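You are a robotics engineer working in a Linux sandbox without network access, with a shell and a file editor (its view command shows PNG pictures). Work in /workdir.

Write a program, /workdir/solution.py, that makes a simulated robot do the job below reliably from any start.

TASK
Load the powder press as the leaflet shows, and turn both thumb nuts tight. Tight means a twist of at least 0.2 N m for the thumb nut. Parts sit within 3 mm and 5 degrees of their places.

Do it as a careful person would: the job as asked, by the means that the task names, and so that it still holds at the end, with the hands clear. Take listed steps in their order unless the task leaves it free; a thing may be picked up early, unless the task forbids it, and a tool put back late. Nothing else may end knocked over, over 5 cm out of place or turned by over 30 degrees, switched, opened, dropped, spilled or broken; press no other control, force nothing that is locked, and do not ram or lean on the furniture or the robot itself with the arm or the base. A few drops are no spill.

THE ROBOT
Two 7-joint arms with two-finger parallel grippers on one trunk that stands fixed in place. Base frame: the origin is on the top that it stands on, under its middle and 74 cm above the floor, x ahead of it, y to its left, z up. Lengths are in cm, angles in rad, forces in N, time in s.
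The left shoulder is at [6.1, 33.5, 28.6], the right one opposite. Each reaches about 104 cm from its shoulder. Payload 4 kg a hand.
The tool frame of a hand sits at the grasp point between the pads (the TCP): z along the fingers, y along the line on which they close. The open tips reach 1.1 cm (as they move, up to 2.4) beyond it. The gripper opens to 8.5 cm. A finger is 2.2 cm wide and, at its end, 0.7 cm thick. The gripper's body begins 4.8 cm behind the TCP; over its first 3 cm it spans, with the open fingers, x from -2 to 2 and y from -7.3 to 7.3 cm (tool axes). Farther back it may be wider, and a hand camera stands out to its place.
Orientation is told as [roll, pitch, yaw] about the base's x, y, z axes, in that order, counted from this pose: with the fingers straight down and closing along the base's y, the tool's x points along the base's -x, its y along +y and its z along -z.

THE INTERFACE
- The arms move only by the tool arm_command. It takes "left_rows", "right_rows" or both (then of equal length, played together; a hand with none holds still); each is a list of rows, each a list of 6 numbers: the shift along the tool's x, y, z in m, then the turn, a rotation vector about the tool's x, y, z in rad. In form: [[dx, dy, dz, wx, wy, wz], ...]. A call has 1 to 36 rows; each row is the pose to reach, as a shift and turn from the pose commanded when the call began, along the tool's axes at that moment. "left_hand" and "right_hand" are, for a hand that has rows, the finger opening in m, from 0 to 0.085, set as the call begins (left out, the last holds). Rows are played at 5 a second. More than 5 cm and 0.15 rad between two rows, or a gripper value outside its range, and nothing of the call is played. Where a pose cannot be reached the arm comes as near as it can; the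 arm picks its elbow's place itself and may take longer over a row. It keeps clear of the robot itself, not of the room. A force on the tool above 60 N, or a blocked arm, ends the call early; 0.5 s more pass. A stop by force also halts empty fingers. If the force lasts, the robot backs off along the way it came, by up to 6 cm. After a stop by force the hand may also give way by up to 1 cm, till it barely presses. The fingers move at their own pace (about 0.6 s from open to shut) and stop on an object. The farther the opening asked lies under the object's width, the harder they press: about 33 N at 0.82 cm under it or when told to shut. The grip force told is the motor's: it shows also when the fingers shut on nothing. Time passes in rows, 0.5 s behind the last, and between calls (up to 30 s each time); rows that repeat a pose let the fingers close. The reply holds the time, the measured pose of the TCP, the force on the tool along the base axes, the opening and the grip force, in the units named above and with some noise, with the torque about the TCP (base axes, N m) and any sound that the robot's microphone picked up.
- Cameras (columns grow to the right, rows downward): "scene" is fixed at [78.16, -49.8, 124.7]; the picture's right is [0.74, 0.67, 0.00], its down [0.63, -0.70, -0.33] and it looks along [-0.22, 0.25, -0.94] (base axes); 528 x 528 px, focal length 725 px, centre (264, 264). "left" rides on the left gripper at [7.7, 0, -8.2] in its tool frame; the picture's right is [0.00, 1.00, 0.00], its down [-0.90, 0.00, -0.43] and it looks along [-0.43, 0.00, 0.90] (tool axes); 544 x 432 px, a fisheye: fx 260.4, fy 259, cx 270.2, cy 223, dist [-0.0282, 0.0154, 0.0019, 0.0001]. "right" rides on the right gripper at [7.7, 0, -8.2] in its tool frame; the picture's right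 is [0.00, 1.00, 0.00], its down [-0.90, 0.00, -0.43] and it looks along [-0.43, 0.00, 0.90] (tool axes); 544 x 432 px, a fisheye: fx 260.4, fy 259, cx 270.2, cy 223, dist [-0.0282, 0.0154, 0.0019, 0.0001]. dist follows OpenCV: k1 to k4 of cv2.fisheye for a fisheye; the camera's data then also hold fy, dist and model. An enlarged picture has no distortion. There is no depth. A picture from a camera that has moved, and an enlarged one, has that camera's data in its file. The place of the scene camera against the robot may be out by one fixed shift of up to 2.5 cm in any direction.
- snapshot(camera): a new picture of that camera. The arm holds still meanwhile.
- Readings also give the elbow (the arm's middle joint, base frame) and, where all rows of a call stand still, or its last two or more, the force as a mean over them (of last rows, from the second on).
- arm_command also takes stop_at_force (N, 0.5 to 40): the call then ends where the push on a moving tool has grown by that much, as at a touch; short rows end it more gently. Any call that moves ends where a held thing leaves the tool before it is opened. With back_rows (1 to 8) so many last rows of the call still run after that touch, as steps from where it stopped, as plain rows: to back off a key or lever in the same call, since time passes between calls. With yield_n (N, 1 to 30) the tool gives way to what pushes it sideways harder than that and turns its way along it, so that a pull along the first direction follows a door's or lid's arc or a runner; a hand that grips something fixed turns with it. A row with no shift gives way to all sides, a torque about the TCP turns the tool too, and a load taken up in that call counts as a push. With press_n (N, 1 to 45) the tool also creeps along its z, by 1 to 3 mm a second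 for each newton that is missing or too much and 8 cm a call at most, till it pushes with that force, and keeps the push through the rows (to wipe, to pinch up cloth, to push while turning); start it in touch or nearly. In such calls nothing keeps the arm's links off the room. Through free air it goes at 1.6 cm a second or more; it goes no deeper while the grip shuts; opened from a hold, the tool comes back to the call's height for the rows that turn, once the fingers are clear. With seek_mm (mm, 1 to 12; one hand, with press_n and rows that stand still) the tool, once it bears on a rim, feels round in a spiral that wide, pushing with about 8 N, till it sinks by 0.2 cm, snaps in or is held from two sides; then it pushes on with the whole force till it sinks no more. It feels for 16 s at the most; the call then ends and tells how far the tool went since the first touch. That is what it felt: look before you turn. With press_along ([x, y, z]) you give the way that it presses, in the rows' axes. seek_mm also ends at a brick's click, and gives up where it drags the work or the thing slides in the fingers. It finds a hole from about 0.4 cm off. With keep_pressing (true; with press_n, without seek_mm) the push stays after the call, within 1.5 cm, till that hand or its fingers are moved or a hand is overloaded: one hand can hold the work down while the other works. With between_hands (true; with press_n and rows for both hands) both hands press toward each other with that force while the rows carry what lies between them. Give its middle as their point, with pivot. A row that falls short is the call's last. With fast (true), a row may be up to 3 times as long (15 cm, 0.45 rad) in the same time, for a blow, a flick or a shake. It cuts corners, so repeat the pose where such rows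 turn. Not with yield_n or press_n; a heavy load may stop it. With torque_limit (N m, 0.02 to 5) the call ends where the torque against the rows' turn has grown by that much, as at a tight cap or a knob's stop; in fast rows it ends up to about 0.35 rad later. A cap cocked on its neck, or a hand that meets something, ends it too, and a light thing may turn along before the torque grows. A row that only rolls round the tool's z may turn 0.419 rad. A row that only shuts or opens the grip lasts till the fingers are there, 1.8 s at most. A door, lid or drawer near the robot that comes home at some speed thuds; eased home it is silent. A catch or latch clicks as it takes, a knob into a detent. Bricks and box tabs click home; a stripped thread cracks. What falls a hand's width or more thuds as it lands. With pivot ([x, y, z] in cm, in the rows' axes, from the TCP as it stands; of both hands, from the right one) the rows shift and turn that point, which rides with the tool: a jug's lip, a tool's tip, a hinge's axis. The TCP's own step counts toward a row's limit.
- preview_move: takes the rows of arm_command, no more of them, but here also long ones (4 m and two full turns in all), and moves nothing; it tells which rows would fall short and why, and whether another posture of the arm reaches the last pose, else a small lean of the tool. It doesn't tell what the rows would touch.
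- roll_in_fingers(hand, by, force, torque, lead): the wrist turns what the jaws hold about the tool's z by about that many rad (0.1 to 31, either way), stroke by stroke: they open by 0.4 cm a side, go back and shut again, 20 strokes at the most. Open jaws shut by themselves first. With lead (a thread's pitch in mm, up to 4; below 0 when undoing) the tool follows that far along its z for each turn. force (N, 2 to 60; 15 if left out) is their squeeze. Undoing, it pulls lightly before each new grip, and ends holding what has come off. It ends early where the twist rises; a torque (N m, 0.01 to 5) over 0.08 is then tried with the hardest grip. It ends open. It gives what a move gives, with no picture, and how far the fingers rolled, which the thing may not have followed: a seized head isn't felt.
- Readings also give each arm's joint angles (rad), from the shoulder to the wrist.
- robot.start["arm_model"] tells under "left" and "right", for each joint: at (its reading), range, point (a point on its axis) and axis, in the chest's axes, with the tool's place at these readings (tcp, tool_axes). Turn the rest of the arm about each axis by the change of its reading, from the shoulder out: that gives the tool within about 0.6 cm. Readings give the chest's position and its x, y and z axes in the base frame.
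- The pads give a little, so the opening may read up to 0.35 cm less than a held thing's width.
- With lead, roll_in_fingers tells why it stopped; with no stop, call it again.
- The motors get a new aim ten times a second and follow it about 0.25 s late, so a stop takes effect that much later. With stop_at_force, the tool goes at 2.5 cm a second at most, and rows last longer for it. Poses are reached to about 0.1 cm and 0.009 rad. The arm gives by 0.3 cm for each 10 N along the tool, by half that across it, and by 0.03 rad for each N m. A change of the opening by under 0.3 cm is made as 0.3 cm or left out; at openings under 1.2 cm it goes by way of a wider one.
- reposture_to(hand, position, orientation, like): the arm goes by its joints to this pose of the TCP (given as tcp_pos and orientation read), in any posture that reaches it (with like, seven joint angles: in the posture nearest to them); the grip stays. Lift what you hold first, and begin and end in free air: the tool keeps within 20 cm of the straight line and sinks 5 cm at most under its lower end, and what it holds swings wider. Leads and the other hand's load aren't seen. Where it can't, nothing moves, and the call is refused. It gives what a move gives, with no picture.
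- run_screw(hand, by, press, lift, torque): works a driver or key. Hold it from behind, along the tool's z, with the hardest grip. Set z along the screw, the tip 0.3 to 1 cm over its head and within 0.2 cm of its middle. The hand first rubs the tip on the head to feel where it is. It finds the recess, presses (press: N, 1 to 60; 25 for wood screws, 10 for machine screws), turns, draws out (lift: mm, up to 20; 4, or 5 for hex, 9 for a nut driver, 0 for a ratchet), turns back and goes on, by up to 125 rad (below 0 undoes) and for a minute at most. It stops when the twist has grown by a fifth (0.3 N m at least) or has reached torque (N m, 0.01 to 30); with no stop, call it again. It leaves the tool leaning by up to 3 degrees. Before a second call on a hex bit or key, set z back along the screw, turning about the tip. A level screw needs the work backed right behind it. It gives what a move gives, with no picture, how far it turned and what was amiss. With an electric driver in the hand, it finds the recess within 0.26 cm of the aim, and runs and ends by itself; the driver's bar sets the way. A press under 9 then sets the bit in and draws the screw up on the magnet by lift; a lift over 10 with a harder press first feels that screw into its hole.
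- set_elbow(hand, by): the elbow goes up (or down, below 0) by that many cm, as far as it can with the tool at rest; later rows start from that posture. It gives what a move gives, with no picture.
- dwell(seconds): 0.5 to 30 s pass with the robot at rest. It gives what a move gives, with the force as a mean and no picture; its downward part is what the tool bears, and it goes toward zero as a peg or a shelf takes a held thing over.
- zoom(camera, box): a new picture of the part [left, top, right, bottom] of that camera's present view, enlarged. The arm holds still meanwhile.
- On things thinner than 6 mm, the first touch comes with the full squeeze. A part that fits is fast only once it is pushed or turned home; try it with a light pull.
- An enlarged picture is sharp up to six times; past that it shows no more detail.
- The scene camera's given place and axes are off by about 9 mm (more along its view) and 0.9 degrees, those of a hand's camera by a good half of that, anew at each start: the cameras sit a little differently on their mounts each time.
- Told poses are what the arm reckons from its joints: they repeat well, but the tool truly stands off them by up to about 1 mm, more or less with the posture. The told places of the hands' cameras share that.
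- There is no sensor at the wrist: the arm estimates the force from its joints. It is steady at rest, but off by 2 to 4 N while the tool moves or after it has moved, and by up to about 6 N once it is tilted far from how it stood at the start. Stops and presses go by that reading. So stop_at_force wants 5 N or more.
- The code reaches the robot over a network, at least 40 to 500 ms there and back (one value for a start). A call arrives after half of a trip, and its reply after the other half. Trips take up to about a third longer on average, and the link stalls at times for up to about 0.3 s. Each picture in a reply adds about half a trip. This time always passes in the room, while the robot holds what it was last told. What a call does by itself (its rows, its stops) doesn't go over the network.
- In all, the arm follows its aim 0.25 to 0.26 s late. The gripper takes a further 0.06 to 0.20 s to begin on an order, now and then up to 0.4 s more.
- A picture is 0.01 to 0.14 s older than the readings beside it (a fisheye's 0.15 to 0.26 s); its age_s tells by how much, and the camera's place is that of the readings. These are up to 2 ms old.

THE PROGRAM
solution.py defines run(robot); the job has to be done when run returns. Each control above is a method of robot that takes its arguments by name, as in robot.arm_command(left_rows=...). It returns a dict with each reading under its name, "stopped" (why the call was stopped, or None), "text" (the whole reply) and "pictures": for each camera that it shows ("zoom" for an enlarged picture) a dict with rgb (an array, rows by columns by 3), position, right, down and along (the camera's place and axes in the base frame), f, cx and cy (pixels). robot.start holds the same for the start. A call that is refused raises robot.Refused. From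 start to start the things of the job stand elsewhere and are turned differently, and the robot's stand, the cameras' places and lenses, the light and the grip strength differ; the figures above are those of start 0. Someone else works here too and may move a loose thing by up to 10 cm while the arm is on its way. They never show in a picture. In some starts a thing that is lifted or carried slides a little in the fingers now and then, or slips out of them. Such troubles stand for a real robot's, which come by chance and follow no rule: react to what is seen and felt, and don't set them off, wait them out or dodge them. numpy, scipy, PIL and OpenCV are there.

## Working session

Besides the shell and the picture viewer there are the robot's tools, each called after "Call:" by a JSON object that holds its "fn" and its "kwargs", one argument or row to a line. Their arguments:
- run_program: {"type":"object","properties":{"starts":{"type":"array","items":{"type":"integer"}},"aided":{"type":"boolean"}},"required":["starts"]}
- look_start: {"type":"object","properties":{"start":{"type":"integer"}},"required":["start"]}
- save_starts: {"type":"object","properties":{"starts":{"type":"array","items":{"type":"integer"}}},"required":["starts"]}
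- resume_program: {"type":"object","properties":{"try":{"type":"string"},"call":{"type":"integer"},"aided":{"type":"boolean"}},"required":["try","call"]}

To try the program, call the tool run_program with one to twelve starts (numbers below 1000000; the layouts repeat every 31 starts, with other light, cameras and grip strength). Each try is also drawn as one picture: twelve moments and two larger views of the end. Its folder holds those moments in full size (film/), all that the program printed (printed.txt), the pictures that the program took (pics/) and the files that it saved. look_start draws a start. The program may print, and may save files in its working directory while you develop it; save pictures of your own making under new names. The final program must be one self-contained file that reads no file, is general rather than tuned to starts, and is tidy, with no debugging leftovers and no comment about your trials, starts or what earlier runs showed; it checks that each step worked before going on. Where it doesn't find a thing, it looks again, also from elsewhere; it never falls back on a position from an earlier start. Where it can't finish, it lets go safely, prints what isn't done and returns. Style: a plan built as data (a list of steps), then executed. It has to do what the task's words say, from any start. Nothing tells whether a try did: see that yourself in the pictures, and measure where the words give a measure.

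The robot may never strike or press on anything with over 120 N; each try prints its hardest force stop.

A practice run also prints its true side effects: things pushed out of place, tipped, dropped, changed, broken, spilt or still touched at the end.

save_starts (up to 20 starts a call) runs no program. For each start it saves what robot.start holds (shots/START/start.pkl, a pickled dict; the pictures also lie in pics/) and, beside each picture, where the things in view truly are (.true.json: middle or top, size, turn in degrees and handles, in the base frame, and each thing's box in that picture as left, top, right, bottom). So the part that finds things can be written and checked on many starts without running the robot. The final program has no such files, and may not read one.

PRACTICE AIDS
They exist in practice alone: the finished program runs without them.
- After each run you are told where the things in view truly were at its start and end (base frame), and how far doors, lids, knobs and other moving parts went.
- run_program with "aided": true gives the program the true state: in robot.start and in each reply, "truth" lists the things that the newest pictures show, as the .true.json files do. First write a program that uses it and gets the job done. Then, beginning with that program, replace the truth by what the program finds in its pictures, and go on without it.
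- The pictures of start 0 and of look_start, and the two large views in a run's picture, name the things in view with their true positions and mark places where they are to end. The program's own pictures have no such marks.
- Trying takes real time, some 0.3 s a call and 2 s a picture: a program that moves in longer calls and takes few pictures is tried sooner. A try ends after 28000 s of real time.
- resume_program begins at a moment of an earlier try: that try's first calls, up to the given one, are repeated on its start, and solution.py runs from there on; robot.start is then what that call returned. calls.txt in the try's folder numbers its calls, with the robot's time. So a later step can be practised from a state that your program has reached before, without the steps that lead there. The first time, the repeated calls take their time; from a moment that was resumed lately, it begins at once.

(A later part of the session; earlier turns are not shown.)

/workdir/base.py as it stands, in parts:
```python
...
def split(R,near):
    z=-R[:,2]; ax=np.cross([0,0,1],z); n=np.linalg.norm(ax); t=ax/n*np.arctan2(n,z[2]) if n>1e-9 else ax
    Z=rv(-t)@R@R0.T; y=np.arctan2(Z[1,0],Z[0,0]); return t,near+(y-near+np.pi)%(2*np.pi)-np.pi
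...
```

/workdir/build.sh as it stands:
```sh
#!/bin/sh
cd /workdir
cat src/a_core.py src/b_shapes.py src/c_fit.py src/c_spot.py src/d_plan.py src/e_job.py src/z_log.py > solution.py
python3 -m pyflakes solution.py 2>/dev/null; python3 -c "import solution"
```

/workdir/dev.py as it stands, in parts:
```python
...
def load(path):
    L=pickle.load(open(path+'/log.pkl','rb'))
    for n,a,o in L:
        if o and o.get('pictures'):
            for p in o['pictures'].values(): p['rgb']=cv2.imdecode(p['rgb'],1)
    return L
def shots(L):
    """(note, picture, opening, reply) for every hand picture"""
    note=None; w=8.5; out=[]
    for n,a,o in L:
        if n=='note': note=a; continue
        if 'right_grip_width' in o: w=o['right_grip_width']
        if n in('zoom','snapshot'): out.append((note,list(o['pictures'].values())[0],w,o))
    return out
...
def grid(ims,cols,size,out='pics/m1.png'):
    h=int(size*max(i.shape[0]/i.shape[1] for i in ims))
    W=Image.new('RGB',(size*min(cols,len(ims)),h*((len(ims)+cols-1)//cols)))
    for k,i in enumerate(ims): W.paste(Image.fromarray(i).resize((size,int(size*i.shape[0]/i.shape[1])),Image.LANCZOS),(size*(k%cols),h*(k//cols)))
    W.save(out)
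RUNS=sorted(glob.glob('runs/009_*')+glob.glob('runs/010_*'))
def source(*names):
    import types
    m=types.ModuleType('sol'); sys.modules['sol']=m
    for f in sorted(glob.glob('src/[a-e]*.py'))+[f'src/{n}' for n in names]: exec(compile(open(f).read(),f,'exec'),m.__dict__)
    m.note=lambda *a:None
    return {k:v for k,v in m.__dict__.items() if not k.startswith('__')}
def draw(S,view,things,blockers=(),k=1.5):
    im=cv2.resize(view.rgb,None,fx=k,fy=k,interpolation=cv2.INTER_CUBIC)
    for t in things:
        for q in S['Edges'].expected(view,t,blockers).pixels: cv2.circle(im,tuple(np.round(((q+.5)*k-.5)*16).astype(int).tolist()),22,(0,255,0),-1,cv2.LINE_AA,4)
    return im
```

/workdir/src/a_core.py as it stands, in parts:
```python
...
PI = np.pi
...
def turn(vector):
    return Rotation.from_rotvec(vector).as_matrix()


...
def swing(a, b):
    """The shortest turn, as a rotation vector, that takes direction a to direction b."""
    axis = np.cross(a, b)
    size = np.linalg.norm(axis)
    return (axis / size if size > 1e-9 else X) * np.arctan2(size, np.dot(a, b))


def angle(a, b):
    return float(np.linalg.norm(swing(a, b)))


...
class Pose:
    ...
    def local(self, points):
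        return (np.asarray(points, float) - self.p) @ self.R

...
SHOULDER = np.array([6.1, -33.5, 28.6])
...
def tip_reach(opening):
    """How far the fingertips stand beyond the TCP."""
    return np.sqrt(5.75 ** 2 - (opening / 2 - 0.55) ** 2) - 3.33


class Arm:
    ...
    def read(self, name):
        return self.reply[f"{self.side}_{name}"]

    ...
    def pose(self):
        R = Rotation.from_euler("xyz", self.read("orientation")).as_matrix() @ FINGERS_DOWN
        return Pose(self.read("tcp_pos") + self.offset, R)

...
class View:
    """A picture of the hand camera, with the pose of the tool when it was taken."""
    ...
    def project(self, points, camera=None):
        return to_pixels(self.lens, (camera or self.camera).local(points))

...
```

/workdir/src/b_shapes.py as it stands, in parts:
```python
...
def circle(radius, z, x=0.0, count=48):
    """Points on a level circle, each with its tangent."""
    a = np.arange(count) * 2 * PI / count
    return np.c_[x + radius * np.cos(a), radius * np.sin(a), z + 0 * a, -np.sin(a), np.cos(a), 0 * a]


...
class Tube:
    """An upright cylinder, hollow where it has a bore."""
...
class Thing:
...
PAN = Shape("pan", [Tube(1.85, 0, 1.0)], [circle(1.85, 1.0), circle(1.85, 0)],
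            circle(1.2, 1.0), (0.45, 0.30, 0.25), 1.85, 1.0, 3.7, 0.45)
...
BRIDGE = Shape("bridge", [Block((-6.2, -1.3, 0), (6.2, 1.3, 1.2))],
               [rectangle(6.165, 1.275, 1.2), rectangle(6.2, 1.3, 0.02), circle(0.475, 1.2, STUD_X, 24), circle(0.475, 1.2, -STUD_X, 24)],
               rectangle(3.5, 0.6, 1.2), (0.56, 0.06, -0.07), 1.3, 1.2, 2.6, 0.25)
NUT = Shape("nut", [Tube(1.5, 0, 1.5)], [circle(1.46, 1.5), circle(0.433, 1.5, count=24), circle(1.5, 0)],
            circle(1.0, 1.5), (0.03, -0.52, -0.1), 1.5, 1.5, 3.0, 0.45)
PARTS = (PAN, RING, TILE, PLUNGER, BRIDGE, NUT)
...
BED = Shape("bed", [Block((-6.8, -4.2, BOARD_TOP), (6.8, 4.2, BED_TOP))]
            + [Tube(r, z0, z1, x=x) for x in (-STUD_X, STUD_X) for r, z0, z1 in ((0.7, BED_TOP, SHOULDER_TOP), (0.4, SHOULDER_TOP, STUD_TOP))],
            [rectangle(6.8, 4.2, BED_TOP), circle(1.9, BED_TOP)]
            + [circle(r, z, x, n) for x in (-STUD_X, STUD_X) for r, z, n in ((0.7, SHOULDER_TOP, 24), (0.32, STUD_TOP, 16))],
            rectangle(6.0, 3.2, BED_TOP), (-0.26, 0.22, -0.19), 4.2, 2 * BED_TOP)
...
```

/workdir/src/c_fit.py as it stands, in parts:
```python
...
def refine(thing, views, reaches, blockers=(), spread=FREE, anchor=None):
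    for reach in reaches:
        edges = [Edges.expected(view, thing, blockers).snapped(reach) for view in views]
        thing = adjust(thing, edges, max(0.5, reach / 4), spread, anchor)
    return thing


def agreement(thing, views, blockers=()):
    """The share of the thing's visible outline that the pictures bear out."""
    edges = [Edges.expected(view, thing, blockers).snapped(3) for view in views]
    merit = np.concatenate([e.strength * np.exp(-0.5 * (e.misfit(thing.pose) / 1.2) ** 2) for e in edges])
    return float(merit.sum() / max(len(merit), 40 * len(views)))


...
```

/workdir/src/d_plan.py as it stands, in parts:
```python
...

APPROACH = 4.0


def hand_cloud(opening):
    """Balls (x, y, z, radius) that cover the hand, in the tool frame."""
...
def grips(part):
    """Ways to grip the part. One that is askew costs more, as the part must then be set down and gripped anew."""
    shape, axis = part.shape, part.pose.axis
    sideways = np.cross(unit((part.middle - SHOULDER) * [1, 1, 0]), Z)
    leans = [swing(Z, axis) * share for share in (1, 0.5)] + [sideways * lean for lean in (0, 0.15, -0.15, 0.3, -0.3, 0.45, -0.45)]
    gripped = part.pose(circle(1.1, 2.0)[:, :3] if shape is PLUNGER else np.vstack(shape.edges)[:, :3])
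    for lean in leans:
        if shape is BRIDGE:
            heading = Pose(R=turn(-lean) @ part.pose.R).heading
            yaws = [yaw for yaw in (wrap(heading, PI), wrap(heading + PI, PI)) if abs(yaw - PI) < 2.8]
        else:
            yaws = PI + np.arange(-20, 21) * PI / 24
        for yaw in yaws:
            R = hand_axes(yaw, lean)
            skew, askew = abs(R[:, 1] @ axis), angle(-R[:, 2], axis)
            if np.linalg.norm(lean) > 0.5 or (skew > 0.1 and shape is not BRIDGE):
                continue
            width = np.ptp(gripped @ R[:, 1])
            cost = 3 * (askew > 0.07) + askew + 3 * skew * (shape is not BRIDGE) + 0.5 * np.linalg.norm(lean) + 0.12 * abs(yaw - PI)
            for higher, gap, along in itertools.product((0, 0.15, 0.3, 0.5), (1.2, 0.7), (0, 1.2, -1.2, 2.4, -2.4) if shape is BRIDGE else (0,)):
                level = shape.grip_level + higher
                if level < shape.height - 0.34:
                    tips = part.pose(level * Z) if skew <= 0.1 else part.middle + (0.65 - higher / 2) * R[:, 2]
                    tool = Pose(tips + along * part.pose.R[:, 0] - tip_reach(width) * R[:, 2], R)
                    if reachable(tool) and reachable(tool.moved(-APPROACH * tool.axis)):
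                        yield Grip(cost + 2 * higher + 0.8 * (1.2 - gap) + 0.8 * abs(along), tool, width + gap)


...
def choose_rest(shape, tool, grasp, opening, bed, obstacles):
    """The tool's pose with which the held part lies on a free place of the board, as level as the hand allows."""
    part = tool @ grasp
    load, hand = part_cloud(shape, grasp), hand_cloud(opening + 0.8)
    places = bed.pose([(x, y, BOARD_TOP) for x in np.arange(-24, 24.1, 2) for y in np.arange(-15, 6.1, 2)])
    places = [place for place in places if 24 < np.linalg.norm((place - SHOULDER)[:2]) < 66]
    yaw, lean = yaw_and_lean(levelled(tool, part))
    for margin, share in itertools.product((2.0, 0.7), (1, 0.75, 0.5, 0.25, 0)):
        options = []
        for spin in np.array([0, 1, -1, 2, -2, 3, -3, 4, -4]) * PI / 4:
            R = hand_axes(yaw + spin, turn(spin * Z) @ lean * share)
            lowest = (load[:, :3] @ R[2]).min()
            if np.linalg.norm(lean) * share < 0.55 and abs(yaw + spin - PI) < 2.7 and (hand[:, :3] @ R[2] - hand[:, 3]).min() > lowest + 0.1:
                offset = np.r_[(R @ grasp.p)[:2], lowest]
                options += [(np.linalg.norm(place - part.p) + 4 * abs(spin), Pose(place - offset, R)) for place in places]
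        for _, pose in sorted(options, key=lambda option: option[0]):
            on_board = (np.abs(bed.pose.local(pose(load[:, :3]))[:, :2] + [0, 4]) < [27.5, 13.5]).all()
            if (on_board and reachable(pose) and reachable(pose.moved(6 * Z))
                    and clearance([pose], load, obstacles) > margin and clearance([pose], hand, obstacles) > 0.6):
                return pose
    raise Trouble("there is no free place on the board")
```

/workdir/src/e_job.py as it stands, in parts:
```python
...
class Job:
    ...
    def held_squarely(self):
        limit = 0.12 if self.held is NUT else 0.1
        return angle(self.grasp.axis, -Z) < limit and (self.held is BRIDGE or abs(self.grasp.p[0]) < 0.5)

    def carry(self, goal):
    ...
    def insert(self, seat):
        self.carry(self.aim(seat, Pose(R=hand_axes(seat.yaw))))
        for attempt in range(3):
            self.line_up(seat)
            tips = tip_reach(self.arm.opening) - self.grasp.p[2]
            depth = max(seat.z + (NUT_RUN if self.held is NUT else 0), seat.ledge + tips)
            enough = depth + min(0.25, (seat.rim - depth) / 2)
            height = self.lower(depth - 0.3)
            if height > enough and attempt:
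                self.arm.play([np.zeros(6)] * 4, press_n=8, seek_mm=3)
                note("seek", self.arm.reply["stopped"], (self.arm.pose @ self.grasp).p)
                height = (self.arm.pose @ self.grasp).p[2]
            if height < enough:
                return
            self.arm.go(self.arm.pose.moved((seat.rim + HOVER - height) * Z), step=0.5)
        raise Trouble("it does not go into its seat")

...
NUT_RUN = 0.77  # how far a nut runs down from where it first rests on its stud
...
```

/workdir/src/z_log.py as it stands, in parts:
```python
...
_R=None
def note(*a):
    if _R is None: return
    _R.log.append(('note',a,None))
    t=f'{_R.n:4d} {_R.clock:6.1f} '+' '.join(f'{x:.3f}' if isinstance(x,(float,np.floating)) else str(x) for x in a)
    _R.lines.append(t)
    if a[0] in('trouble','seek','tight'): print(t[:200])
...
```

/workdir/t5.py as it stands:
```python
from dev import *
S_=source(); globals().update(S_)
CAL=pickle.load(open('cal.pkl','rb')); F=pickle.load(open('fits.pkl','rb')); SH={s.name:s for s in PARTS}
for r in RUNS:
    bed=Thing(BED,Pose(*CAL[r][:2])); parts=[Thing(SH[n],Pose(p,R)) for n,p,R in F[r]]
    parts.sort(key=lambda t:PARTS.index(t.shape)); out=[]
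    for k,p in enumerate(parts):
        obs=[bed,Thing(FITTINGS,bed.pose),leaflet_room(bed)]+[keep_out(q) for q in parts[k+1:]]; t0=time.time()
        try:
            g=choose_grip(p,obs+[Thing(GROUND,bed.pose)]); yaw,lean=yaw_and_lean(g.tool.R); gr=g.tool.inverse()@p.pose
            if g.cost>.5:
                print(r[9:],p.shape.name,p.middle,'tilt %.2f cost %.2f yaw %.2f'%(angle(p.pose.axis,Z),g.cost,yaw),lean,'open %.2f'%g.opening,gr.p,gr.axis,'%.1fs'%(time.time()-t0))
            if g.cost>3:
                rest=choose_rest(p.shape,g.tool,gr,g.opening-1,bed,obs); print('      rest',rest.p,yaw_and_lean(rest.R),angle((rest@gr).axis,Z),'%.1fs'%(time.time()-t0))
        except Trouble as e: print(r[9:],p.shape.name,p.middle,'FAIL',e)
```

```bash
cd /workdir; python3 - <<'E'
s=open('src/d_plan.py').read()
s=s.replace("for lean in (0, 0.15, -0.15, 0.3, -0.3, 0.45, -0.45)]","for lean in (0, 0.07, -0.07, 0.15, -0.15, 0.3, -0.3, 0.45, -0.45)]")
s=s.replace("cost = 3 * (askew > 0.07) + askew","cost = 3 * (askew > SQUARE - 0.03) + 2 * askew")
s=s.replace("APPROACH = 4.0\n","APPROACH = 4.0\nSQUARE = 0.2  # a part that is more askew in the hand is set down and gripped anew\n")
s=s.replace("if 24 < np.linalg.norm((place - SHOULDER)[:2]) < 66]","if 28 < np.linalg.norm((place - SHOULDER)[:2]) < 66]")
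s=s.replace('''    """The tool's pose with which the held part lies on a free''','''    """The tool's pose with which the held part lies on a free''')
open('src/d_plan.py','w').write(s)
s=open('src/e_job.py').read()
s=s.replace('''        limit = 0.12 if self.held is NUT else 0.1
        return angle(self.grasp.axis, -Z) < limit and (self.held is BRIDGE or abs(self.grasp.p[0]) < 0.5)
''','''        return angle(self.grasp.axis, -Z) < SQUARE and (self.held is BRIDGE or abs(self.grasp.p[0]) < 0.6)
''')
s=s.replace('''            tips = tip_reach(self.arm.opening) - self.grasp.p[2]
            depth = max(seat.z + (NUT_RUN if self.held is NUT else 0), seat.ledge + tips)
''','''            tips = self.grasp.local(hand_cloud(self.arm.opening)[:, :3])[:, 2].min()
            depth = max(seat.z + (NUT_RUN if self.held is NUT else 0), seat.ledge - tips)
''')
open('src/e_job.py','w').write(s)
E
./build.sh; python3 t5.py | grep -c rest; python3 t5.py | grep FAIL
```

```text
19
```

Call:
{"fn": "run_program", "kwargs": {
  "starts": [0,4,22,25],
  "aided": true
}}

```text
start 0: the program ran to its end; ended at 576 s after 310 calls; force stops 0; side effects: none; picture: runs/011_start0/film.png
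truly, at the start (base frame, cm): blush powder pan middle [36.5, -12.6, 1.3], turned -87.0 degrees; guide ring middle [39.5, -23.3, 1.8], turned 8.0 degrees; pressing tile middle [27.7, -12.3, 1.4], turned -18.0 degrees; plunger middle [52.0, -35.7, 1.2], turned -30.0 degrees; press bridge middle [50.5, -25.7, 2.4], turned 0.0 degrees; thumb nut middle [74.8, -22.7, 1.6], turned 73.0 degrees; thumb nut middle [72.1, -16.8, 1.6], turned 118.0 degrees; press leaflet middle [50.0, 13.1, 13.3], turned 7.0 degrees; press bed middle [50.5, -14.2, 5.1], turned 0.0 degrees; brown work board middle [50.5, -18.2, 0.9], turned 0.0 degrees
truly, at the end (base frame, cm): blush powder pan middle [50.5, -14.3, 2.8], turned -116.0 degrees; guide ring middle [50.6, -14.3, 3.6], turned -20.0 degrees; pressing tile middle [50.6, -14.3, 3.9], turned -48.0 degrees; plunger middle [50.6, -14.3, 5.7], turned -59.0 degrees; press bridge middle [50.6, -14.2, 7.6], turned 0.0 degrees; thumb nut middle [74.8, -22.7, 1.6], turned 73.0 degrees; thumb nut middle [45.9, -14.2, 8.9], turned 75.0 degrees; press bed middle [50.5, -14.2, 5.1], turned 0.0 degrees; brown work board middle [50.5, -18.2, 0.9], turned 0.0 degrees; press leaflet middle [50.0, 13.1, 13.3], turned 7.0 degrees
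 232  307.2 trouble bridge it does not sit in its place
Could not turn the first nut tight: the nut is not on its stud.
Not done: turn the first nut tight; put the second nut on its stud; turn the second nut tight; take the hand clear.

start 4: the program crashed; ended at 1444 s after 693 calls; force stops 0; side effects: none; picture: runs/011_start4/film.png
truly, at the start (base frame, cm): blush powder pan middle [37.0, -10.7, 1.3], turned 0.0 degrees; guide ring middle [37.0, -19.2, 1.8], turned 0.0 degrees; pressing tile middle [22.1, -18.6, 1.3], turned 39.0 degrees; plunger middle [77.8, -13.9, 2.0], turned 11.0 degrees; press bridge middle [46.2, -26.5, 2.1], turned 89.0 degrees; thumb nut middle [69.7, -6.2, 1.6], turned -108.0 degrees; thumb nut middle [75.7, -19.8, 1.6], turned -110.0 degrees; press leaflet middle [52.1, 11.1, 13.3], turned -7.0 degrees; press bed middle [50.5, -14.2, 5.1], turned 0.0 degrees; brown work board middle [50.5, -18.2, 0.9], turned 0.0 degrees
truly, at the end (base frame, cm): blush powder pan middle [50.6, -14.2, 2.8], turned -80.0 degrees; guide ring middle [50.6, -14.3, 3.6], turned -36.0 degrees; pressing tile middle [50.7, -14.2, 3.9], turned 11.0 degrees; plunger middle [50.6, -14.2, 5.7], turned -64.0 degrees; press bridge middle [50.6, -14.2, 7.6], turned -1.0 degrees; thumb nut middle [55.1, -14.3, 8.9], turned -153.0 degrees; thumb nut middle [45.9, -14.2, 8.9], turned -151.0 degrees; brown work board middle [50.5, -18.2, 0.9], turned 0.0 degrees; press bed middle [50.5, -14.2, 5.1], turned -1.0 degrees; press leaflet middle [52.1, 11.1, 13.3], turned -7.0 degrees
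  70  120.5 trouble pan it has turned in the fingers
 115  187.4 trouble pan it does not sit in its place
 296  487.4 seek None [ 50.826 -14.509   4.55 ]
 301  493.3 trouble plunger it does not sit in its place
 403  658.8 trouble bridge it does not sit in its place
 442  725.3 trouble nut there is no clear way
 533 1029.1 tight 0.222 [-4.609  0.039  8.375]
 566 1084.0 trouble nut there is no clear way
 657 1386.2 tight 0.210 [ 4.792 -0.143  8.778]
 692 1439.8 tight 0.340 [4.322 0.244 7.804]
The press is loaded and both nuts are tight.
Traceback (most recent call last):
  File "solution.py", line 1186, in run
    _pk.dump(_R.log,open('log.pkl','wb')); open('notes.txt','w').write('\n'.join(_R.lines)+'\n')
    ~~~~~~~~^^^^^^^^^^^^^^^^^^^^^^^^^^^^^
_pickle.PicklingError: Can't pickle <class '<run_path>.Trouble'>: import of module '<run_path>' failed

start 22: the program crashed; ended at 1468 s after 707 calls; force stops 0; side effects: none; picture: runs/011_start22/film.png
truly, at the start (base frame, cm): blush powder pan middle [32.0, -10.7, 1.3], turned 0.0 degrees; guide ring middle [33.8, -16.8, 1.8], turned 178.0 degrees; pressing tile middle [56.0, -19.7, 1.4], turned -112.0 degrees; plunger middle [43.9, -32.9, 1.8], turned 125.0 degrees; press bridge middle [45.0, -24.6, 2.4], turned -155.0 degrees; thumb nut middle [54.8, -29.4, 1.6], turned -149.0 degrees; thumb nut middle [74.1, -16.3, 1.3], turned 49.0 degrees; press leaflet middle [41.2, 12.5, 13.3], turned -13.0 degrees; press bed middle [45.5, -14.2, 5.1], turned 0.0 degrees; brown work board middle [45.5, -18.2, 0.9], turned 0.0 degrees
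truly, at the end (base frame, cm): blush powder pan middle [45.5, -14.2, 2.8], turned 18.0 degrees; guide ring middle [45.5, -14.1, 3.6], turned 123.0 degrees; pressing tile middle [45.5, -14.0, 3.9], turned -118.0 degrees; plunger middle [45.4, -14.1, 5.7], turned -27.0 degrees; press bridge middle [45.5, -14.2, 7.6], turned 180.0 degrees; thumb nut middle [40.9, -14.1, 8.9], turned 168.0 degrees; thumb nut middle [50.1, -14.2, 8.9], turned 13.0 degrees; brown work board middle [45.5, -18.2, 0.9], turned 0.0 degrees; press bed middle [45.5, -14.2, 5.1], turned -1.0 degrees; press leaflet middle [41.2, 12.5, 13.3], turned -13.0 degrees
  93  144.6 trouble pan it does not line up with its seat
 257  409.9 seek None [ 45.561 -13.986   4.531]
 262  416.0 trouble plunger it does not sit in its place
 294  476.0 seek None [ 45.507 -13.918   4.531]
 299  481.8 trouble plunger it does not sit in its place
 331  541.0 seek None [ 45.566 -13.944   4.547]
 336  546.9 trouble plunger it does not sit in its place
 368  606.4 seek None [ 45.823 -14.198   4.523]
 373  612.2 trouble plunger it does not sit in its place
 405  672.1 seek None [ 45.407 -14.156   4.488]
 449  738.6 trouble bridge it does not sit in its place
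 527 1025.9 tight 0.357 [-4.622 -0.01   8.237]
 579 1110.8 trouble nut it is no longer where it was
 664 1401.9 tight 0.295 [ 4.686 -0.102  8.452]
 706 1463.6 tight 0.353 [ 4.699 -0.11   8.392]
The press is loaded and both nuts are tight.
Traceback (most recent call last):
  File "solution.py", line 1186, in run
    _pk.dump(_R.log,open('log.pkl','wb')); open('notes.txt','w').write('\n'.join(_R.lines)+'\n')
    ~~~~~~~~^^^^^^^^^^^^^^^^^^^^^^^^^^^^^
_pickle.PicklingError: Can't pickle <class '<run_path>.Trouble'>: import of module '<run_path>' failed

start 25: the program crashed; ended at 1041 s after 516 calls; force stops 0; side effects: none; picture: runs/011_start25/film.png
truly, at the start (base frame, cm): blush powder pan middle [37.1, -24.4, 1.3], turned -6.0 degrees; guide ring middle [44.4, -24.7, 1.8], turned -118.0 degrees; pressing tile middle [24.3, -23.1, 1.4], turned -114.0 degrees; plunger middle [66.5, -26.0, 2.0], turned -23.0 degrees; press bridge middle [56.3, -26.6, 2.0], turned 117.0 degrees; thumb nut middle [82.6, -12.8, 0.8], turned -1.0 degrees; thumb nut middle [75.1, -22.1, 1.6], turned 170.0 degrees; press leaflet middle [51.9, 11.3, 13.3], turned 1.0 degrees; press bed middle [50.5, -14.2, 5.1], turned 0.0 degrees; brown work board middle [50.5, -18.2, 0.9], turned 0.0 degrees
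truly, at the end (base frame, cm): blush powder pan middle [50.6, -14.2, 2.8], turned -27.0 degrees; guide ring middle [50.6, -14.1, 3.6], turned -153.0 degrees; pressing tile middle [50.6, -14.0, 3.9], turned -165.0 degrees; plunger middle [50.6, -14.2, 5.7], turned -82.0 degrees; press bridge middle [50.6, -14.3, 7.6], turned 0.0 degrees; thumb nut middle [55.1, -14.2, 8.9], turned -45.0 degrees; thumb nut middle [45.9, -14.2, 8.9], turned 125.0 degrees; press bed middle [50.5, -14.2, 5.1], turned 0.0 degrees; brown work board middle [50.5, -18.2, 0.9], turned 0.0 degrees; press leaflet middle [51.9, 11.3, 13.3], turned 1.0 degrees
 197  271.3 seek None [ 50.65  -13.85    4.515]
 202  276.5 trouble plunger it does not sit in its place
 303  411.7 trouble bridge it does not sit in its place
 342  465.0 trouble nut there is no clear way
 419  733.4 tight 0.358 [-4.687  0.091  8.315]
Could not turn the second nut tight: the nut is not on its stud.
Not done: turn the second nut tight; take the hand clear.
Traceback (most recent call last):
  File "solution.py", line 1186, in run
    _pk.dump(_R.log,open('log.pkl','wb')); open('notes.txt','w').write('\n'.join(_R.lines)+'\n')
    ~~~~~~~~^^^^^^^^^^^^^^^^^^^^^^^^^^^^^
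_pickle.PicklingError: Can't pickle <class '<run_path>.Trouble'>: import of module '<run_path>' failed
```

```bash
cd /workdir; ls runs/011_*; wc -l solution.py; cat runs/011_start0/notes.txt | cut -c1-190
```

```text
runs/011_start0:
calls.txt
film
film.png
log.pkl
notes.txt
pics
printed.txt
solution.py

runs/011_start22:
calls.txt
film
film.png
log.pkl
pics
printed.txt
solution.py

runs/011_start25:
calls.txt
film
film.png
log.pkl
pics
printed.txt
solution.py

runs/011_start4:
calls.txt
film
film.png
log.pkl
pics
printed.txt
solution.py
1186 solution.py
   0    0.0 step make room to work
   2    9.8 step find the press
  32   45.7 calibrated [ 50.421 -14.216  -0.   ] [-0.001 -0.    -0.001] [ 0.57   0.414 -0.488] [-0.006  0.003  0.008] [0.873 0.91  0.892 0.891 0.873 0.835 0.873]
  32   45.7 step put the pan into the recess
  47   67.5 measure pan [ 36.4   -12.579   0.836] 0.042 0.701 True
  47   67.5 grip pan [ 36.514 -12.597   3.556] (np.float64(3.141592653589793), array([ 0.007,  0.042, -0.   ])) 4.895 0.021
  51   73.3 last look [-0.034  0.031  0.   ] 0.668
  55   78.9 feel pan [-0.016 -0.005  2.752] [-0.063 -0.011 -0.998] [ 0.009 -0.004  0.012] 0.861 3.670
  58   81.7 feel pan [-0.015 -0.009  2.751] [-0.063 -0.013 -0.998] [ 0.001 -0.005 -0.001] 0.852 3.670
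  58   81.7 carry 10.244 [array([ 42.411, -22.205,   0.007])]
  62   89.4 feel pan [-0.016 -0.007  2.753] [-0.062 -0.012 -0.998] [-0.002  0.002  0.002] 0.812 3.670
  63   89.4 bed [0.036 0.027 0.002] 0.001 0.796
  63   89.4 line up [0.088 0.036 0.016] 0.108
  65   92.9 lower 2.000 [ 50.453 -14.169   2.354] stopped in row 8 (right hand): the force on the tool changed by as much as was asked; the commanded pose now lies on the row's line, as far 
  69   97.3 bed [-0.007 -0.028  0.002] -0.002 0.833
  70   97.3 inspect pan [0.044 0.016 2.333] [0.001 0.001 1.   ] 0.984 True
  70   97.3 step put the ring over the pan
  86  117.5 measure ring [ 39.424 -23.297   0.844] 0.013 0.763 True
  86  117.5 grip ring [ 39.455 -23.311   3.524] (np.float64(3.141592653589793), array([ 0.005,  0.011, -0.   ])) 6.192 0.006
  90  123.8 last look [-0.018  0.045 -0.   ] 0.730
  94  129.4 feel ring [ 0.027 -0.006  2.682] [-0.005 -0.007 -1.   ] [ 0.012 -0.01   0.014] 0.704 4.990
  97  132.2 feel ring [ 0.018 -0.006  2.689] [-0.003 -0.006 -1.   ] [-0.009  0.     0.007] 0.665 4.990
  97  132.2 carry 9.489 [array([ 50.437, -22.217,   0.012])]
 101  139.2 feel ring [-0.038  0.012  2.739] [ 0.012 -0.011 -1.   ] [-0.056  0.019  0.05 ] 0.588 4.990
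 102  139.2 bed [-0.037  0.012 -0.002] -0.002 0.892
 102  139.2 line up [ 0.052 -0.011  0.065] 0.074
 104  143.7 lower 2.300 [ 50.485 -14.246   2.545] stopped in row 11 (right hand): the force on the tool changed by as much as was asked; the commanded pose now lies on the row's line, as far
 108  148.0 bed [ 0.014 -0.004  0.001] -0.001 0.947
 109  148.0 inspect ring [ 0.109 -0.093  2.637] [0.002 0.001 1.   ] 0.792 True
 109  148.0 step put the tile into the ring
 125  167.4 measure tile [ 27.612 -12.288   0.846] 0.004 0.708 True
 125  167.4 grip tile [ 27.613 -12.3     3.829] (np.float64(3.141592653589793), array([ 0.004,  0.   , -0.   ])) 4.797 0.002
 129  173.5 last look [ 0.01   0.009 -0.   ] 0.922
 133  179.1 feel tile [0.025 0.003 3.049] [ 0.    -0.006 -1.   ] [-0.002  0.003  0.003] 0.928 3.590
 136  181.9 feel tile [0.016 0.003 3.06 ] [ 0.003 -0.007 -1.   ] [-0.009 -0.001  0.011] 0.924 3.590
 136  181.9 carry 8.360 [array([50.436, -7.209, -0.003])]
 140  189.1 feel tile [0.025 0.001 3.054] [ 0.    -0.007 -1.   ] [ 0.009 -0.001 -0.006] 0.931 3.590
 141  189.1 bed [-0.009  0.019 -0.   ] -0.001 0.947
 141  189.1 line up [-0.029 -0.002  0.09 ] 0.024
 143  193.6 lower 3.547 [ 50.545 -14.347   3.87 ] stopped in row 12 (right hand): the force on the tool changed by as much as was asked; the commanded pose now lies on the row's line, as far
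 147  198.2 bed [ 0.007 -0.004  0.001] -0.001 0.938
 148  198.2 inspect tile [ 0.15  -0.137  3.347] [0.    0.002 1.   ] 0.955 True
 148  198.2 step put the plunger on the tile
 164  218.7 measure plunger [ 51.919 -35.7     0.05 ] 0.009 0.750 True
 164  218.7 grip plunger [ 51.952 -35.706   3.743] (np.float64(3.141592653589793), array([ 0.002,  0.009, -0.   ])) 3.400 0.005
 168  225.0 last look [-0.018  0.003 -0.   ] 0.654
 172  230.7 feel plunger [-0.056 -0.006  3.851] [-0.078 -0.005 -0.997] [-0.018 -0.009  0.225] 0.794 2.180
 175  233.5 feel plunger [-0.067 -0.013  3.871] [-0.077 -0.004 -0.997] [-0.011 -0.007  0.019] 0.740 2.180
 175  233.5 carry 9.154 []
 179  239.7 feel plunger [-0.036 -0.001  3.629] [ 0.015 -0.004 -1.   ] [ 0.031  0.013 -0.241] 0.830 2.180
 180  239.7 bed [ 0.028 -0.052  0.002] 0.002 0.823
 180  239.7 line up [-0.241  0.165 -0.199] 0.066
 182  242.9 lower 4.200 [ 50.545 -14.248   4.549] stopped in row 6 (right hand): the force on the tool changed by as much as was asked; the commanded pose now lies on the row's line, as far 
 186  247.2 bed [-0.016  0.025 -0.   ] -0.001 0.936
 187  247.2 inspect plunger [ 0.141 -0.098  4.577] [ 0.016 -0.004  1.   ] 0.746 True
 187  247.2 step put the bridge over the studs
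 203  266.6 measure bridge [ 50.434 -25.704   1.871] 0.006 0.953 True
 203  266.6 grip bridge [ 50.431 -25.688   4.492] (np.float64(3.140950621062311), array([-0.006, -0.001,  0.   ])) 3.800 0.003
 207  272.7 last look [ 0.017 -0.014 -0.   ] 0.890
 211  278.3 feel bridge [0.017 0.011 2.575] [-0.009  0.007 -1.   ] [0.056 0.009 0.004] 0.867 2.610
 214  281.2 feel bridge [-0.016 -0.037  2.647] [ 0.002  0.015 -1.   ] [-0.034 -0.047  0.072] 0.908 2.610
 214  281.2 carry 12.748 []
 218  287.4 feel bridge [0.099 0.018 2.463] [-0.019 -0.01  -1.   ] [ 0.115  0.055 -0.185] 0.834 2.610
 219  287.4 bed [ 0.061  0.019 -0.   ] 0.001 0.921
 219  287.4 line up [-0.038  0.03  -0.234] 0.083
 221  293.4 lower 6.700 [ 50.538 -14.14    7.265] stopped in row 20 (right hand): the force on the tool changed by as much as was asked; the commanded pose now lies on the row's line, as far
 224  296.5 feel bridge [ 0.03  -0.002  2.547] [-0.011  0.005 -1.   ] [-0.069 -0.02   0.084] 0.844 2.610
 225  296.5 bed [ 0.    -0.023 -0.001] -0.001 0.910
 225  296.5 line up [0.021 0.01  0.065] 0.035
 227  302.7 lower 6.700 [ 50.542 -14.21    7.155] stopped in row 21 (right hand): the force on the tool changed by as much as was asked; the commanded pose now lies on the row's line, as far
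 231  307.2 bed [ 0.005  0.011 -0.   ] -0.001 0.841
 232  307.2 inspect bridge [0.082 0.045 7.234] [-0.025 -0.018  1.   ] 0.849 True
 232  307.2 trouble bridge it does not sit in its place
 238  312.8 measure bridge [ 50.538 -14.193   7.098] 0.004 0.933 True
 238  312.8 step put the first nut on its stud
 253  333.0 measure nut [ 72.004 -16.81    0.808] 0.010 0.823 True
 253  333.0 grip nut [ 72.031 -16.806   3.599] (np.float64(3.141592653589793), array([-0.002,  0.01 ,  0.   ])) 4.197 0.005
 257  339.3 last look [-0.001  0.003 -0.   ] 0.804
 261  344.9 feel nut [-0.005 -0.009  2.77 ] [-0.01  -0.002 -1.   ] [ 0.031 -0.009 -0.003] 0.790 3.000
 264  347.7 feel nut [ 0.003 -0.009  2.762] [-0.012 -0.002 -1.   ] [ 0.008  0.    -0.007] 0.759 3.000
 264  347.7 carry 12.862 []
 268  354.7 feel nut [ 0.008 -0.007  2.753] [-0.012 -0.002 -1.   ] [ 0.004  0.002 -0.01 ] 0.760 3.000
 269  354.7 bed [-0.078  0.004  0.001] -0.001 0.929
 269  354.7 line up [-0.092  0.02  -0.031] 0.092
 271  358.6 lower 8.670 [ 45.804 -14.177   9.021] stopped in row 9 (right hand): the force on the tool changed by as much as was asked; the commanded pose now lies on the row's line, as far 
 275  363.1 bed [-0.007  0.008  0.   ] -0.001 0.934
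 276  363.1 inspect nut [-4.59   0.008  8.998] [0.001 0.001 1.   ] 0.799 True
 276  363.1 step turn the first nut tight
 279  430.3 roll None 15.359 [ 45.836 -14.142  11.476] (np.float64(6.13317830714867), array([-0.007, -0.001,  0.   ]))
 280  501.9 roll None 15.708 [ 45.836 -14.222  11.206] (np.float64(6.12617830714867), array([ 0.007,  0.001, -0.   ]))
 281  550.8 roll the twist at the wrist rose to the torque asked for 6.510 [ 45.826 -14.242  11.076] (np.float64(2.33400750002125), array([-0.001,  0.006,  0.   ]))
 291  559.5 twist 4.000 [ 0.1   0.03  0.05  0.03  0.   -0.05 -0.13 -0.08]
 305  571.6 twist 0 [0.3  0.36 0.27 0.23 0.14 0.14 0.1  0.25 0.33 0.38 0.37 0.38]
 309  576.1 bed [ 0.003 -0.001 -0.002] -0.005 0.862
 310  576.1 inspect nut [-4.616 -0.003  8.09 ] [-0.012  0.006  1.   ] 0.301 True
```

```bash
cd /workdir; python3 - <<'E'
s=open('src/z_log.py').read()
s=s.replace("    _R.log.append(('note',a,None))\n","    a=tuple(str(x) if isinstance(x,Exception) else (x.p,x.R) if isinstance(x,Pose) else x for x in a)\n    _R.log.append(('note',a,None))\n")
s=s.replace("f'{x:.3f}' if isinstance(x,(float,np.floating)) else str(x) for x in a)","f'{x:.3f}' if isinstance(x,(float,np.floating)) else x[:70] if isinstance(x,str) else str(x) for x in a if not (isinstance(x,tuple) and np.ndim(x[-1])==2))")
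open('src/z_log.py','w').write(s)
E
cat > t6.py <<'E'
from dev import *
S_=source(); globals().update(S_)
L=load('runs/011_start0'); SH={s.name:s for s in PARTS}
cal=[a for n,a,o in L if n=='note' and a[0]=='calibrated'][0]; err=Pose(cal[3],turn(cal[4])); bed=Thing(BED,Pose(cal[1],turn(cal[2])))
ims=[];last=None;w=8.5;seen=set()
for n,a,o in L:
    if o and 'right_grip_width' in o: w=o['right_grip_width']
    if n=='zoom': last=View(o['pictures']['zoom'],w,err)
    if n=='note' and a[0]=='feel':
        seen_n=sum(1 for s in seen if s[0]==a[1]); seen.add((a[1],seen_n))
        if seen_n==2:
            ax=a[3]; R=turn(swing(-Z,ax))@np.diag([1.,-1,-1]); t=Thing(SH[a[1]],last.tool@Pose(a[2],R))
            ims.append(draw(S_,last,[t],[bed]))
grid(ims,3,640)
E
python3 t6.py
```

```text
(no output)
```

View /workdir/pics/m1.png

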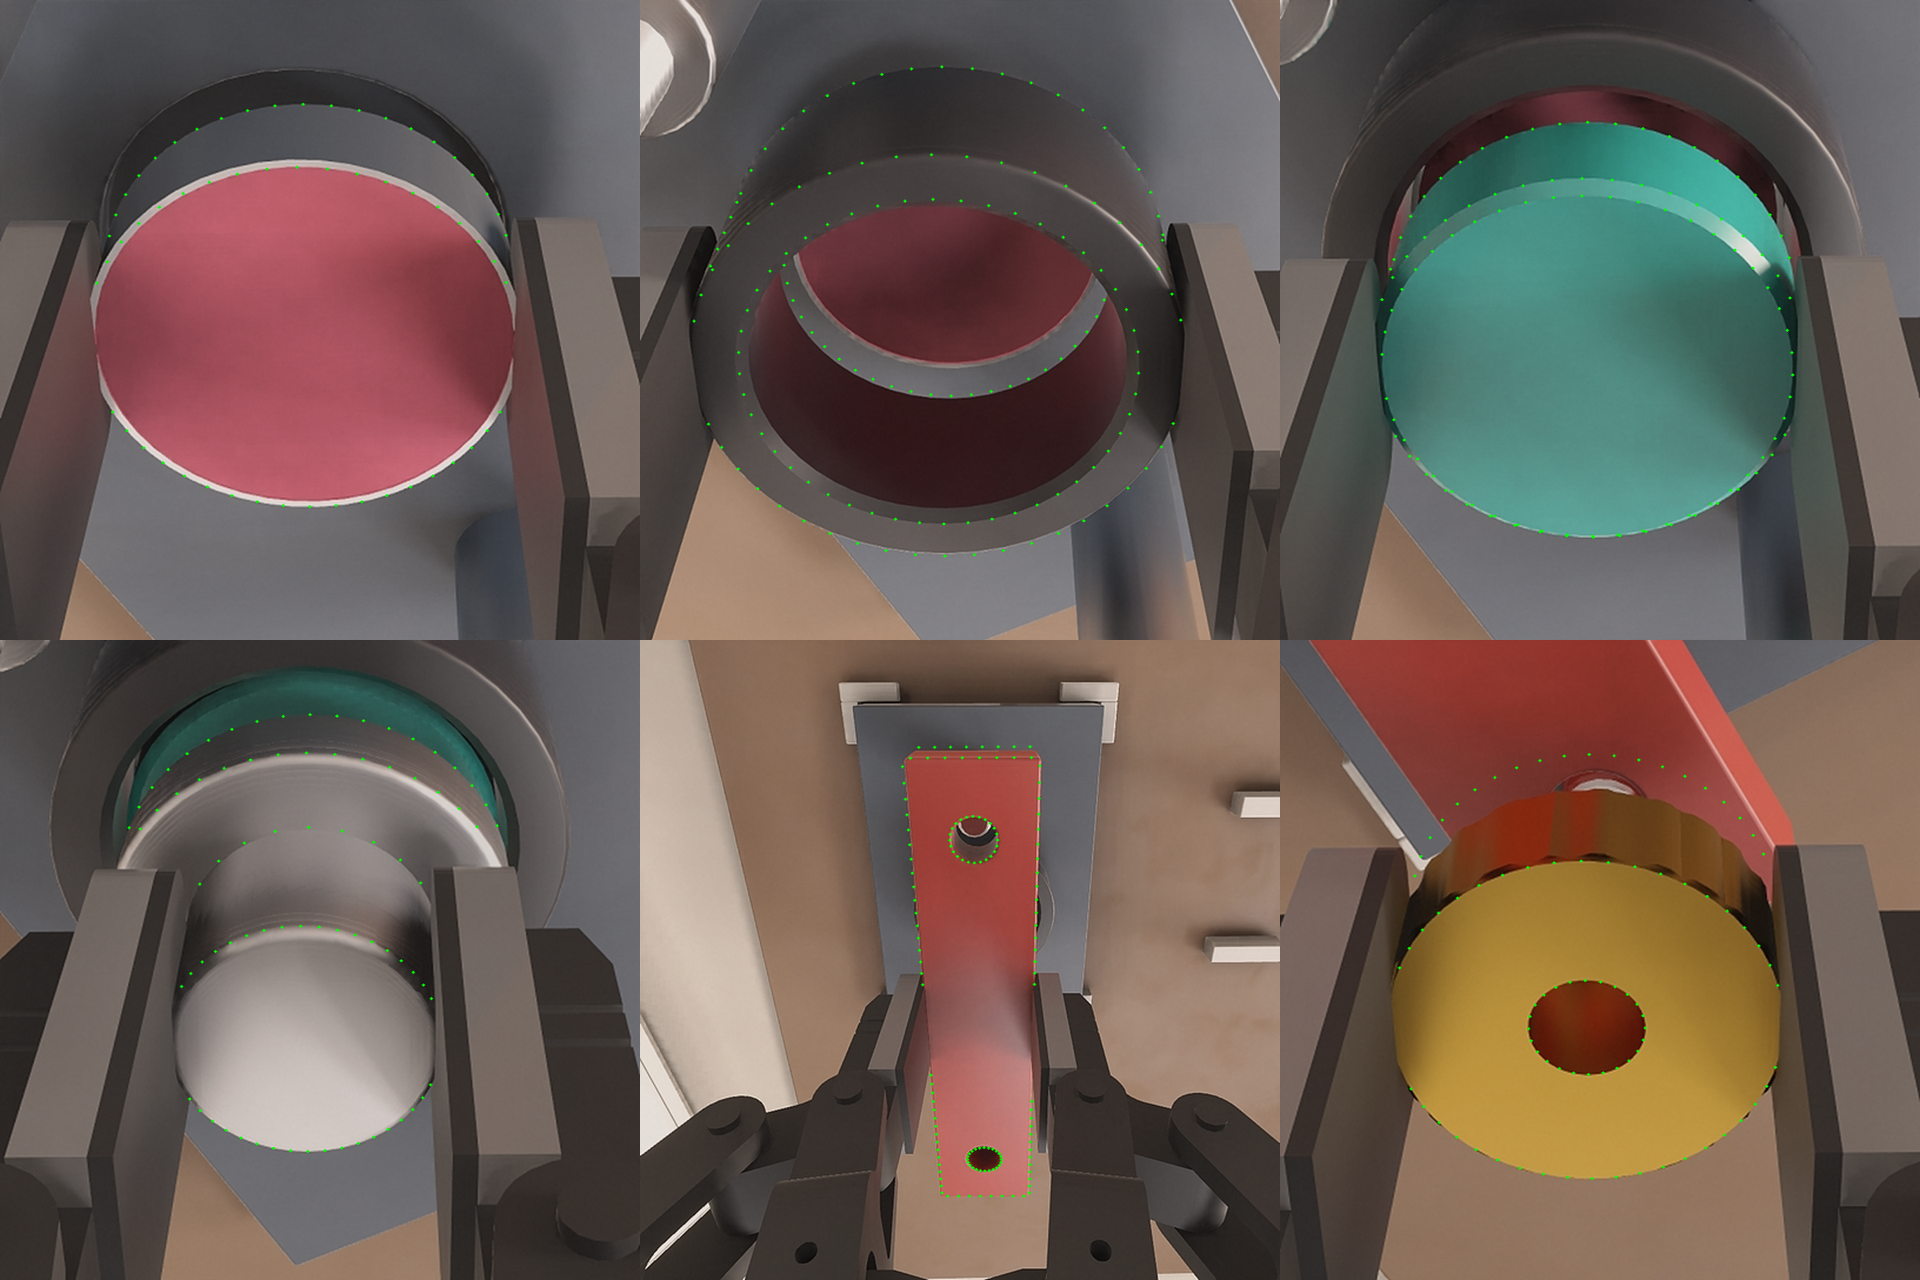

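```bash
cd /workdir; cat > t7.py <<'E'
from dev import *
S_=source(); globals().update(S_)
CAL=pickle.load(open('cal.pkl','rb')); F=pickle.load(open('fits.pkl','rb')); SH={s.name:s for s in PARTS}
PAN.edges=[circle(1.85,1.0),circle(1.78,1.0),circle(1.85,0)]; NUT.edges=NUT.edges[:2]; NUT.solids=[Tube(1.5,.7,1.5)]
acc={}; ims=[]
a=np.arange(90)*2*PI/90; rs=np.arange(.2,2.7,.01); zs=np.arange(-.1,2.6,.02)
for r in RUNS:
    L=load(r); S=shots(L); bp,bR,ep,eR=CAL[r]; err=Pose(ep,eR)
    P=[q for q in S if q[0][0]=='part']
    for (q1,q2),(n,p,R) in zip(zip(P[::2],P[1::2]),F[r]):
        t=q1[0][2]
        if n=='nut' and t['tilt']>25: ims+=[q[1]['rgb'][120:440,120:440] for q in (q1,q2)]
        if t['tilt'] or n=='bridge': continue
        for q in (q1,q2):
            v=View(q[1],q[2],err); sh=SH[n]
            th=Thing(sh,Pose([*p[:2],t['foot_top_z'][0]+.04]))
            th=refine(th,[v],(8,5,3,2,2),(),np.array([1,1,1e-4,1e-5,1e-5,1e-5]))
            if agreement(th,[v])<.55: continue
            g=np.sqrt(sum((cv2.Sobel(v.smooth,cv2.CV_32F,*o,scale=.125)**2).sum(-1) for o in((1,0),(0,1)))); g=g/(g+.05)
            eye=th.pose.local(v.camera.p); a0=np.arctan2(eye[1],eye[0])
            for half,aa in enumerate((a0+np.linspace(-1.5,1.5,30),a0+np.linspace(1.6,4.7,30))):
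                pts=np.stack(np.broadcast_arrays(rs[None,:,None]*np.cos(aa),rs[None,:,None]*np.sin(aa),zs[:,None,None]),-1)
                px=v.project(th.pose(pts.reshape(-1,30,3))).astype(np.float32)[::1]
                m=np.concatenate([cv2.remap(g,px[k:k+30000,:,0],px[k:k+30000,:,1],cv2.INTER_LINEAR) for k in range(0,len(px),30000)]).mean(1).reshape(len(zs),len(rs))
                acc.setdefault((n,half),[]).append(m)
from scipy.ndimage import maximum_filter
out=[]
for n in 'pan ring tile plunger nut'.split():
    for name,m in (('near',np.mean(acc[n,0],0)),('both',np.mean(acc[n,0]+acc[n,1],0))):
        pk=(m==maximum_filter(m,(11,5)))&(m>.35*m.max()); L_=sorted(zip(m[pk],*np.nonzero(pk)))[::-1][:7]
        print(n,name,len(acc[n,0]),[(round(float(rs[j]),2),round(float(zs[i]),2),round(float(s),2)) for s,i,j in L_])
grid(ims[:8],4,420)
E
python3 t7.py
```

```text
pan near 36 [(1.86, 1.02, 0.89), (1.78, 0.98, 0.8), (1.79, 0.7, 0.79), (1.86, 0.14, 0.67)]
pan both 36 [(1.86, 0.98, 0.88), (1.78, 1.0, 0.81), (1.95, 0.56, 0.56), (1.87, 0.2, 0.44)]
ring near 36 [(2.01, 1.98, 0.69), (2.45, 1.96, 0.64), (1.91, 1.92, 0.63), (1.9, 1.54, 0.55), (2.51, 0.1, 0.46), (2.52, 1.54, 0.43), (2.05, 0.14, 0.34)]
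ring both 36 [(2.01, 2.0, 0.72), (1.9, 1.88, 0.71), (2.49, 1.98, 0.66), (1.95, 1.74, 0.61), (1.96, 2.14, 0.56), (1.97, -0.1, 0.42), (2.27, 1.04, 0.42)]
tile near 28 [(1.8, 1.1, 0.75), (1.81, 0.16, 0.71), (1.7, 1.2, 0.66), (1.78, 1.56, 0.57)]
tile both 28 [(1.8, 1.1, 0.77), (1.72, 1.32, 0.63), (1.93, 0.72, 0.5), (1.81, 0.16, 0.44)]
plunger near 28 [(1.79, 0.84, 0.81), (1.8, 0.12, 0.69), (1.07, 2.32, 0.68), (1.1, 0.92, 0.57), (0.33, -0.1, 0.34)]
plunger both 28 [(1.79, 0.86, 0.8), (1.1, 2.42, 0.6), (1.04, 2.58, 0.46), (1.82, 0.24, 0.45), (1.1, 0.92, 0.38)]
nut near 62 [(0.43, 1.5, 0.92), (1.46, 1.5, 0.85), (0.32, 1.12, 0.83), (1.48, 0.5, 0.61), (0.2, 1.74, 0.48), (0.23, 2.58, 0.38)]
nut both 62 [(0.43, 1.52, 0.9), (1.46, 1.5, 0.84), (0.21, 0.78, 0.67), (1.52, 0.72, 0.41), (0.2, 1.72, 0.36)]
```

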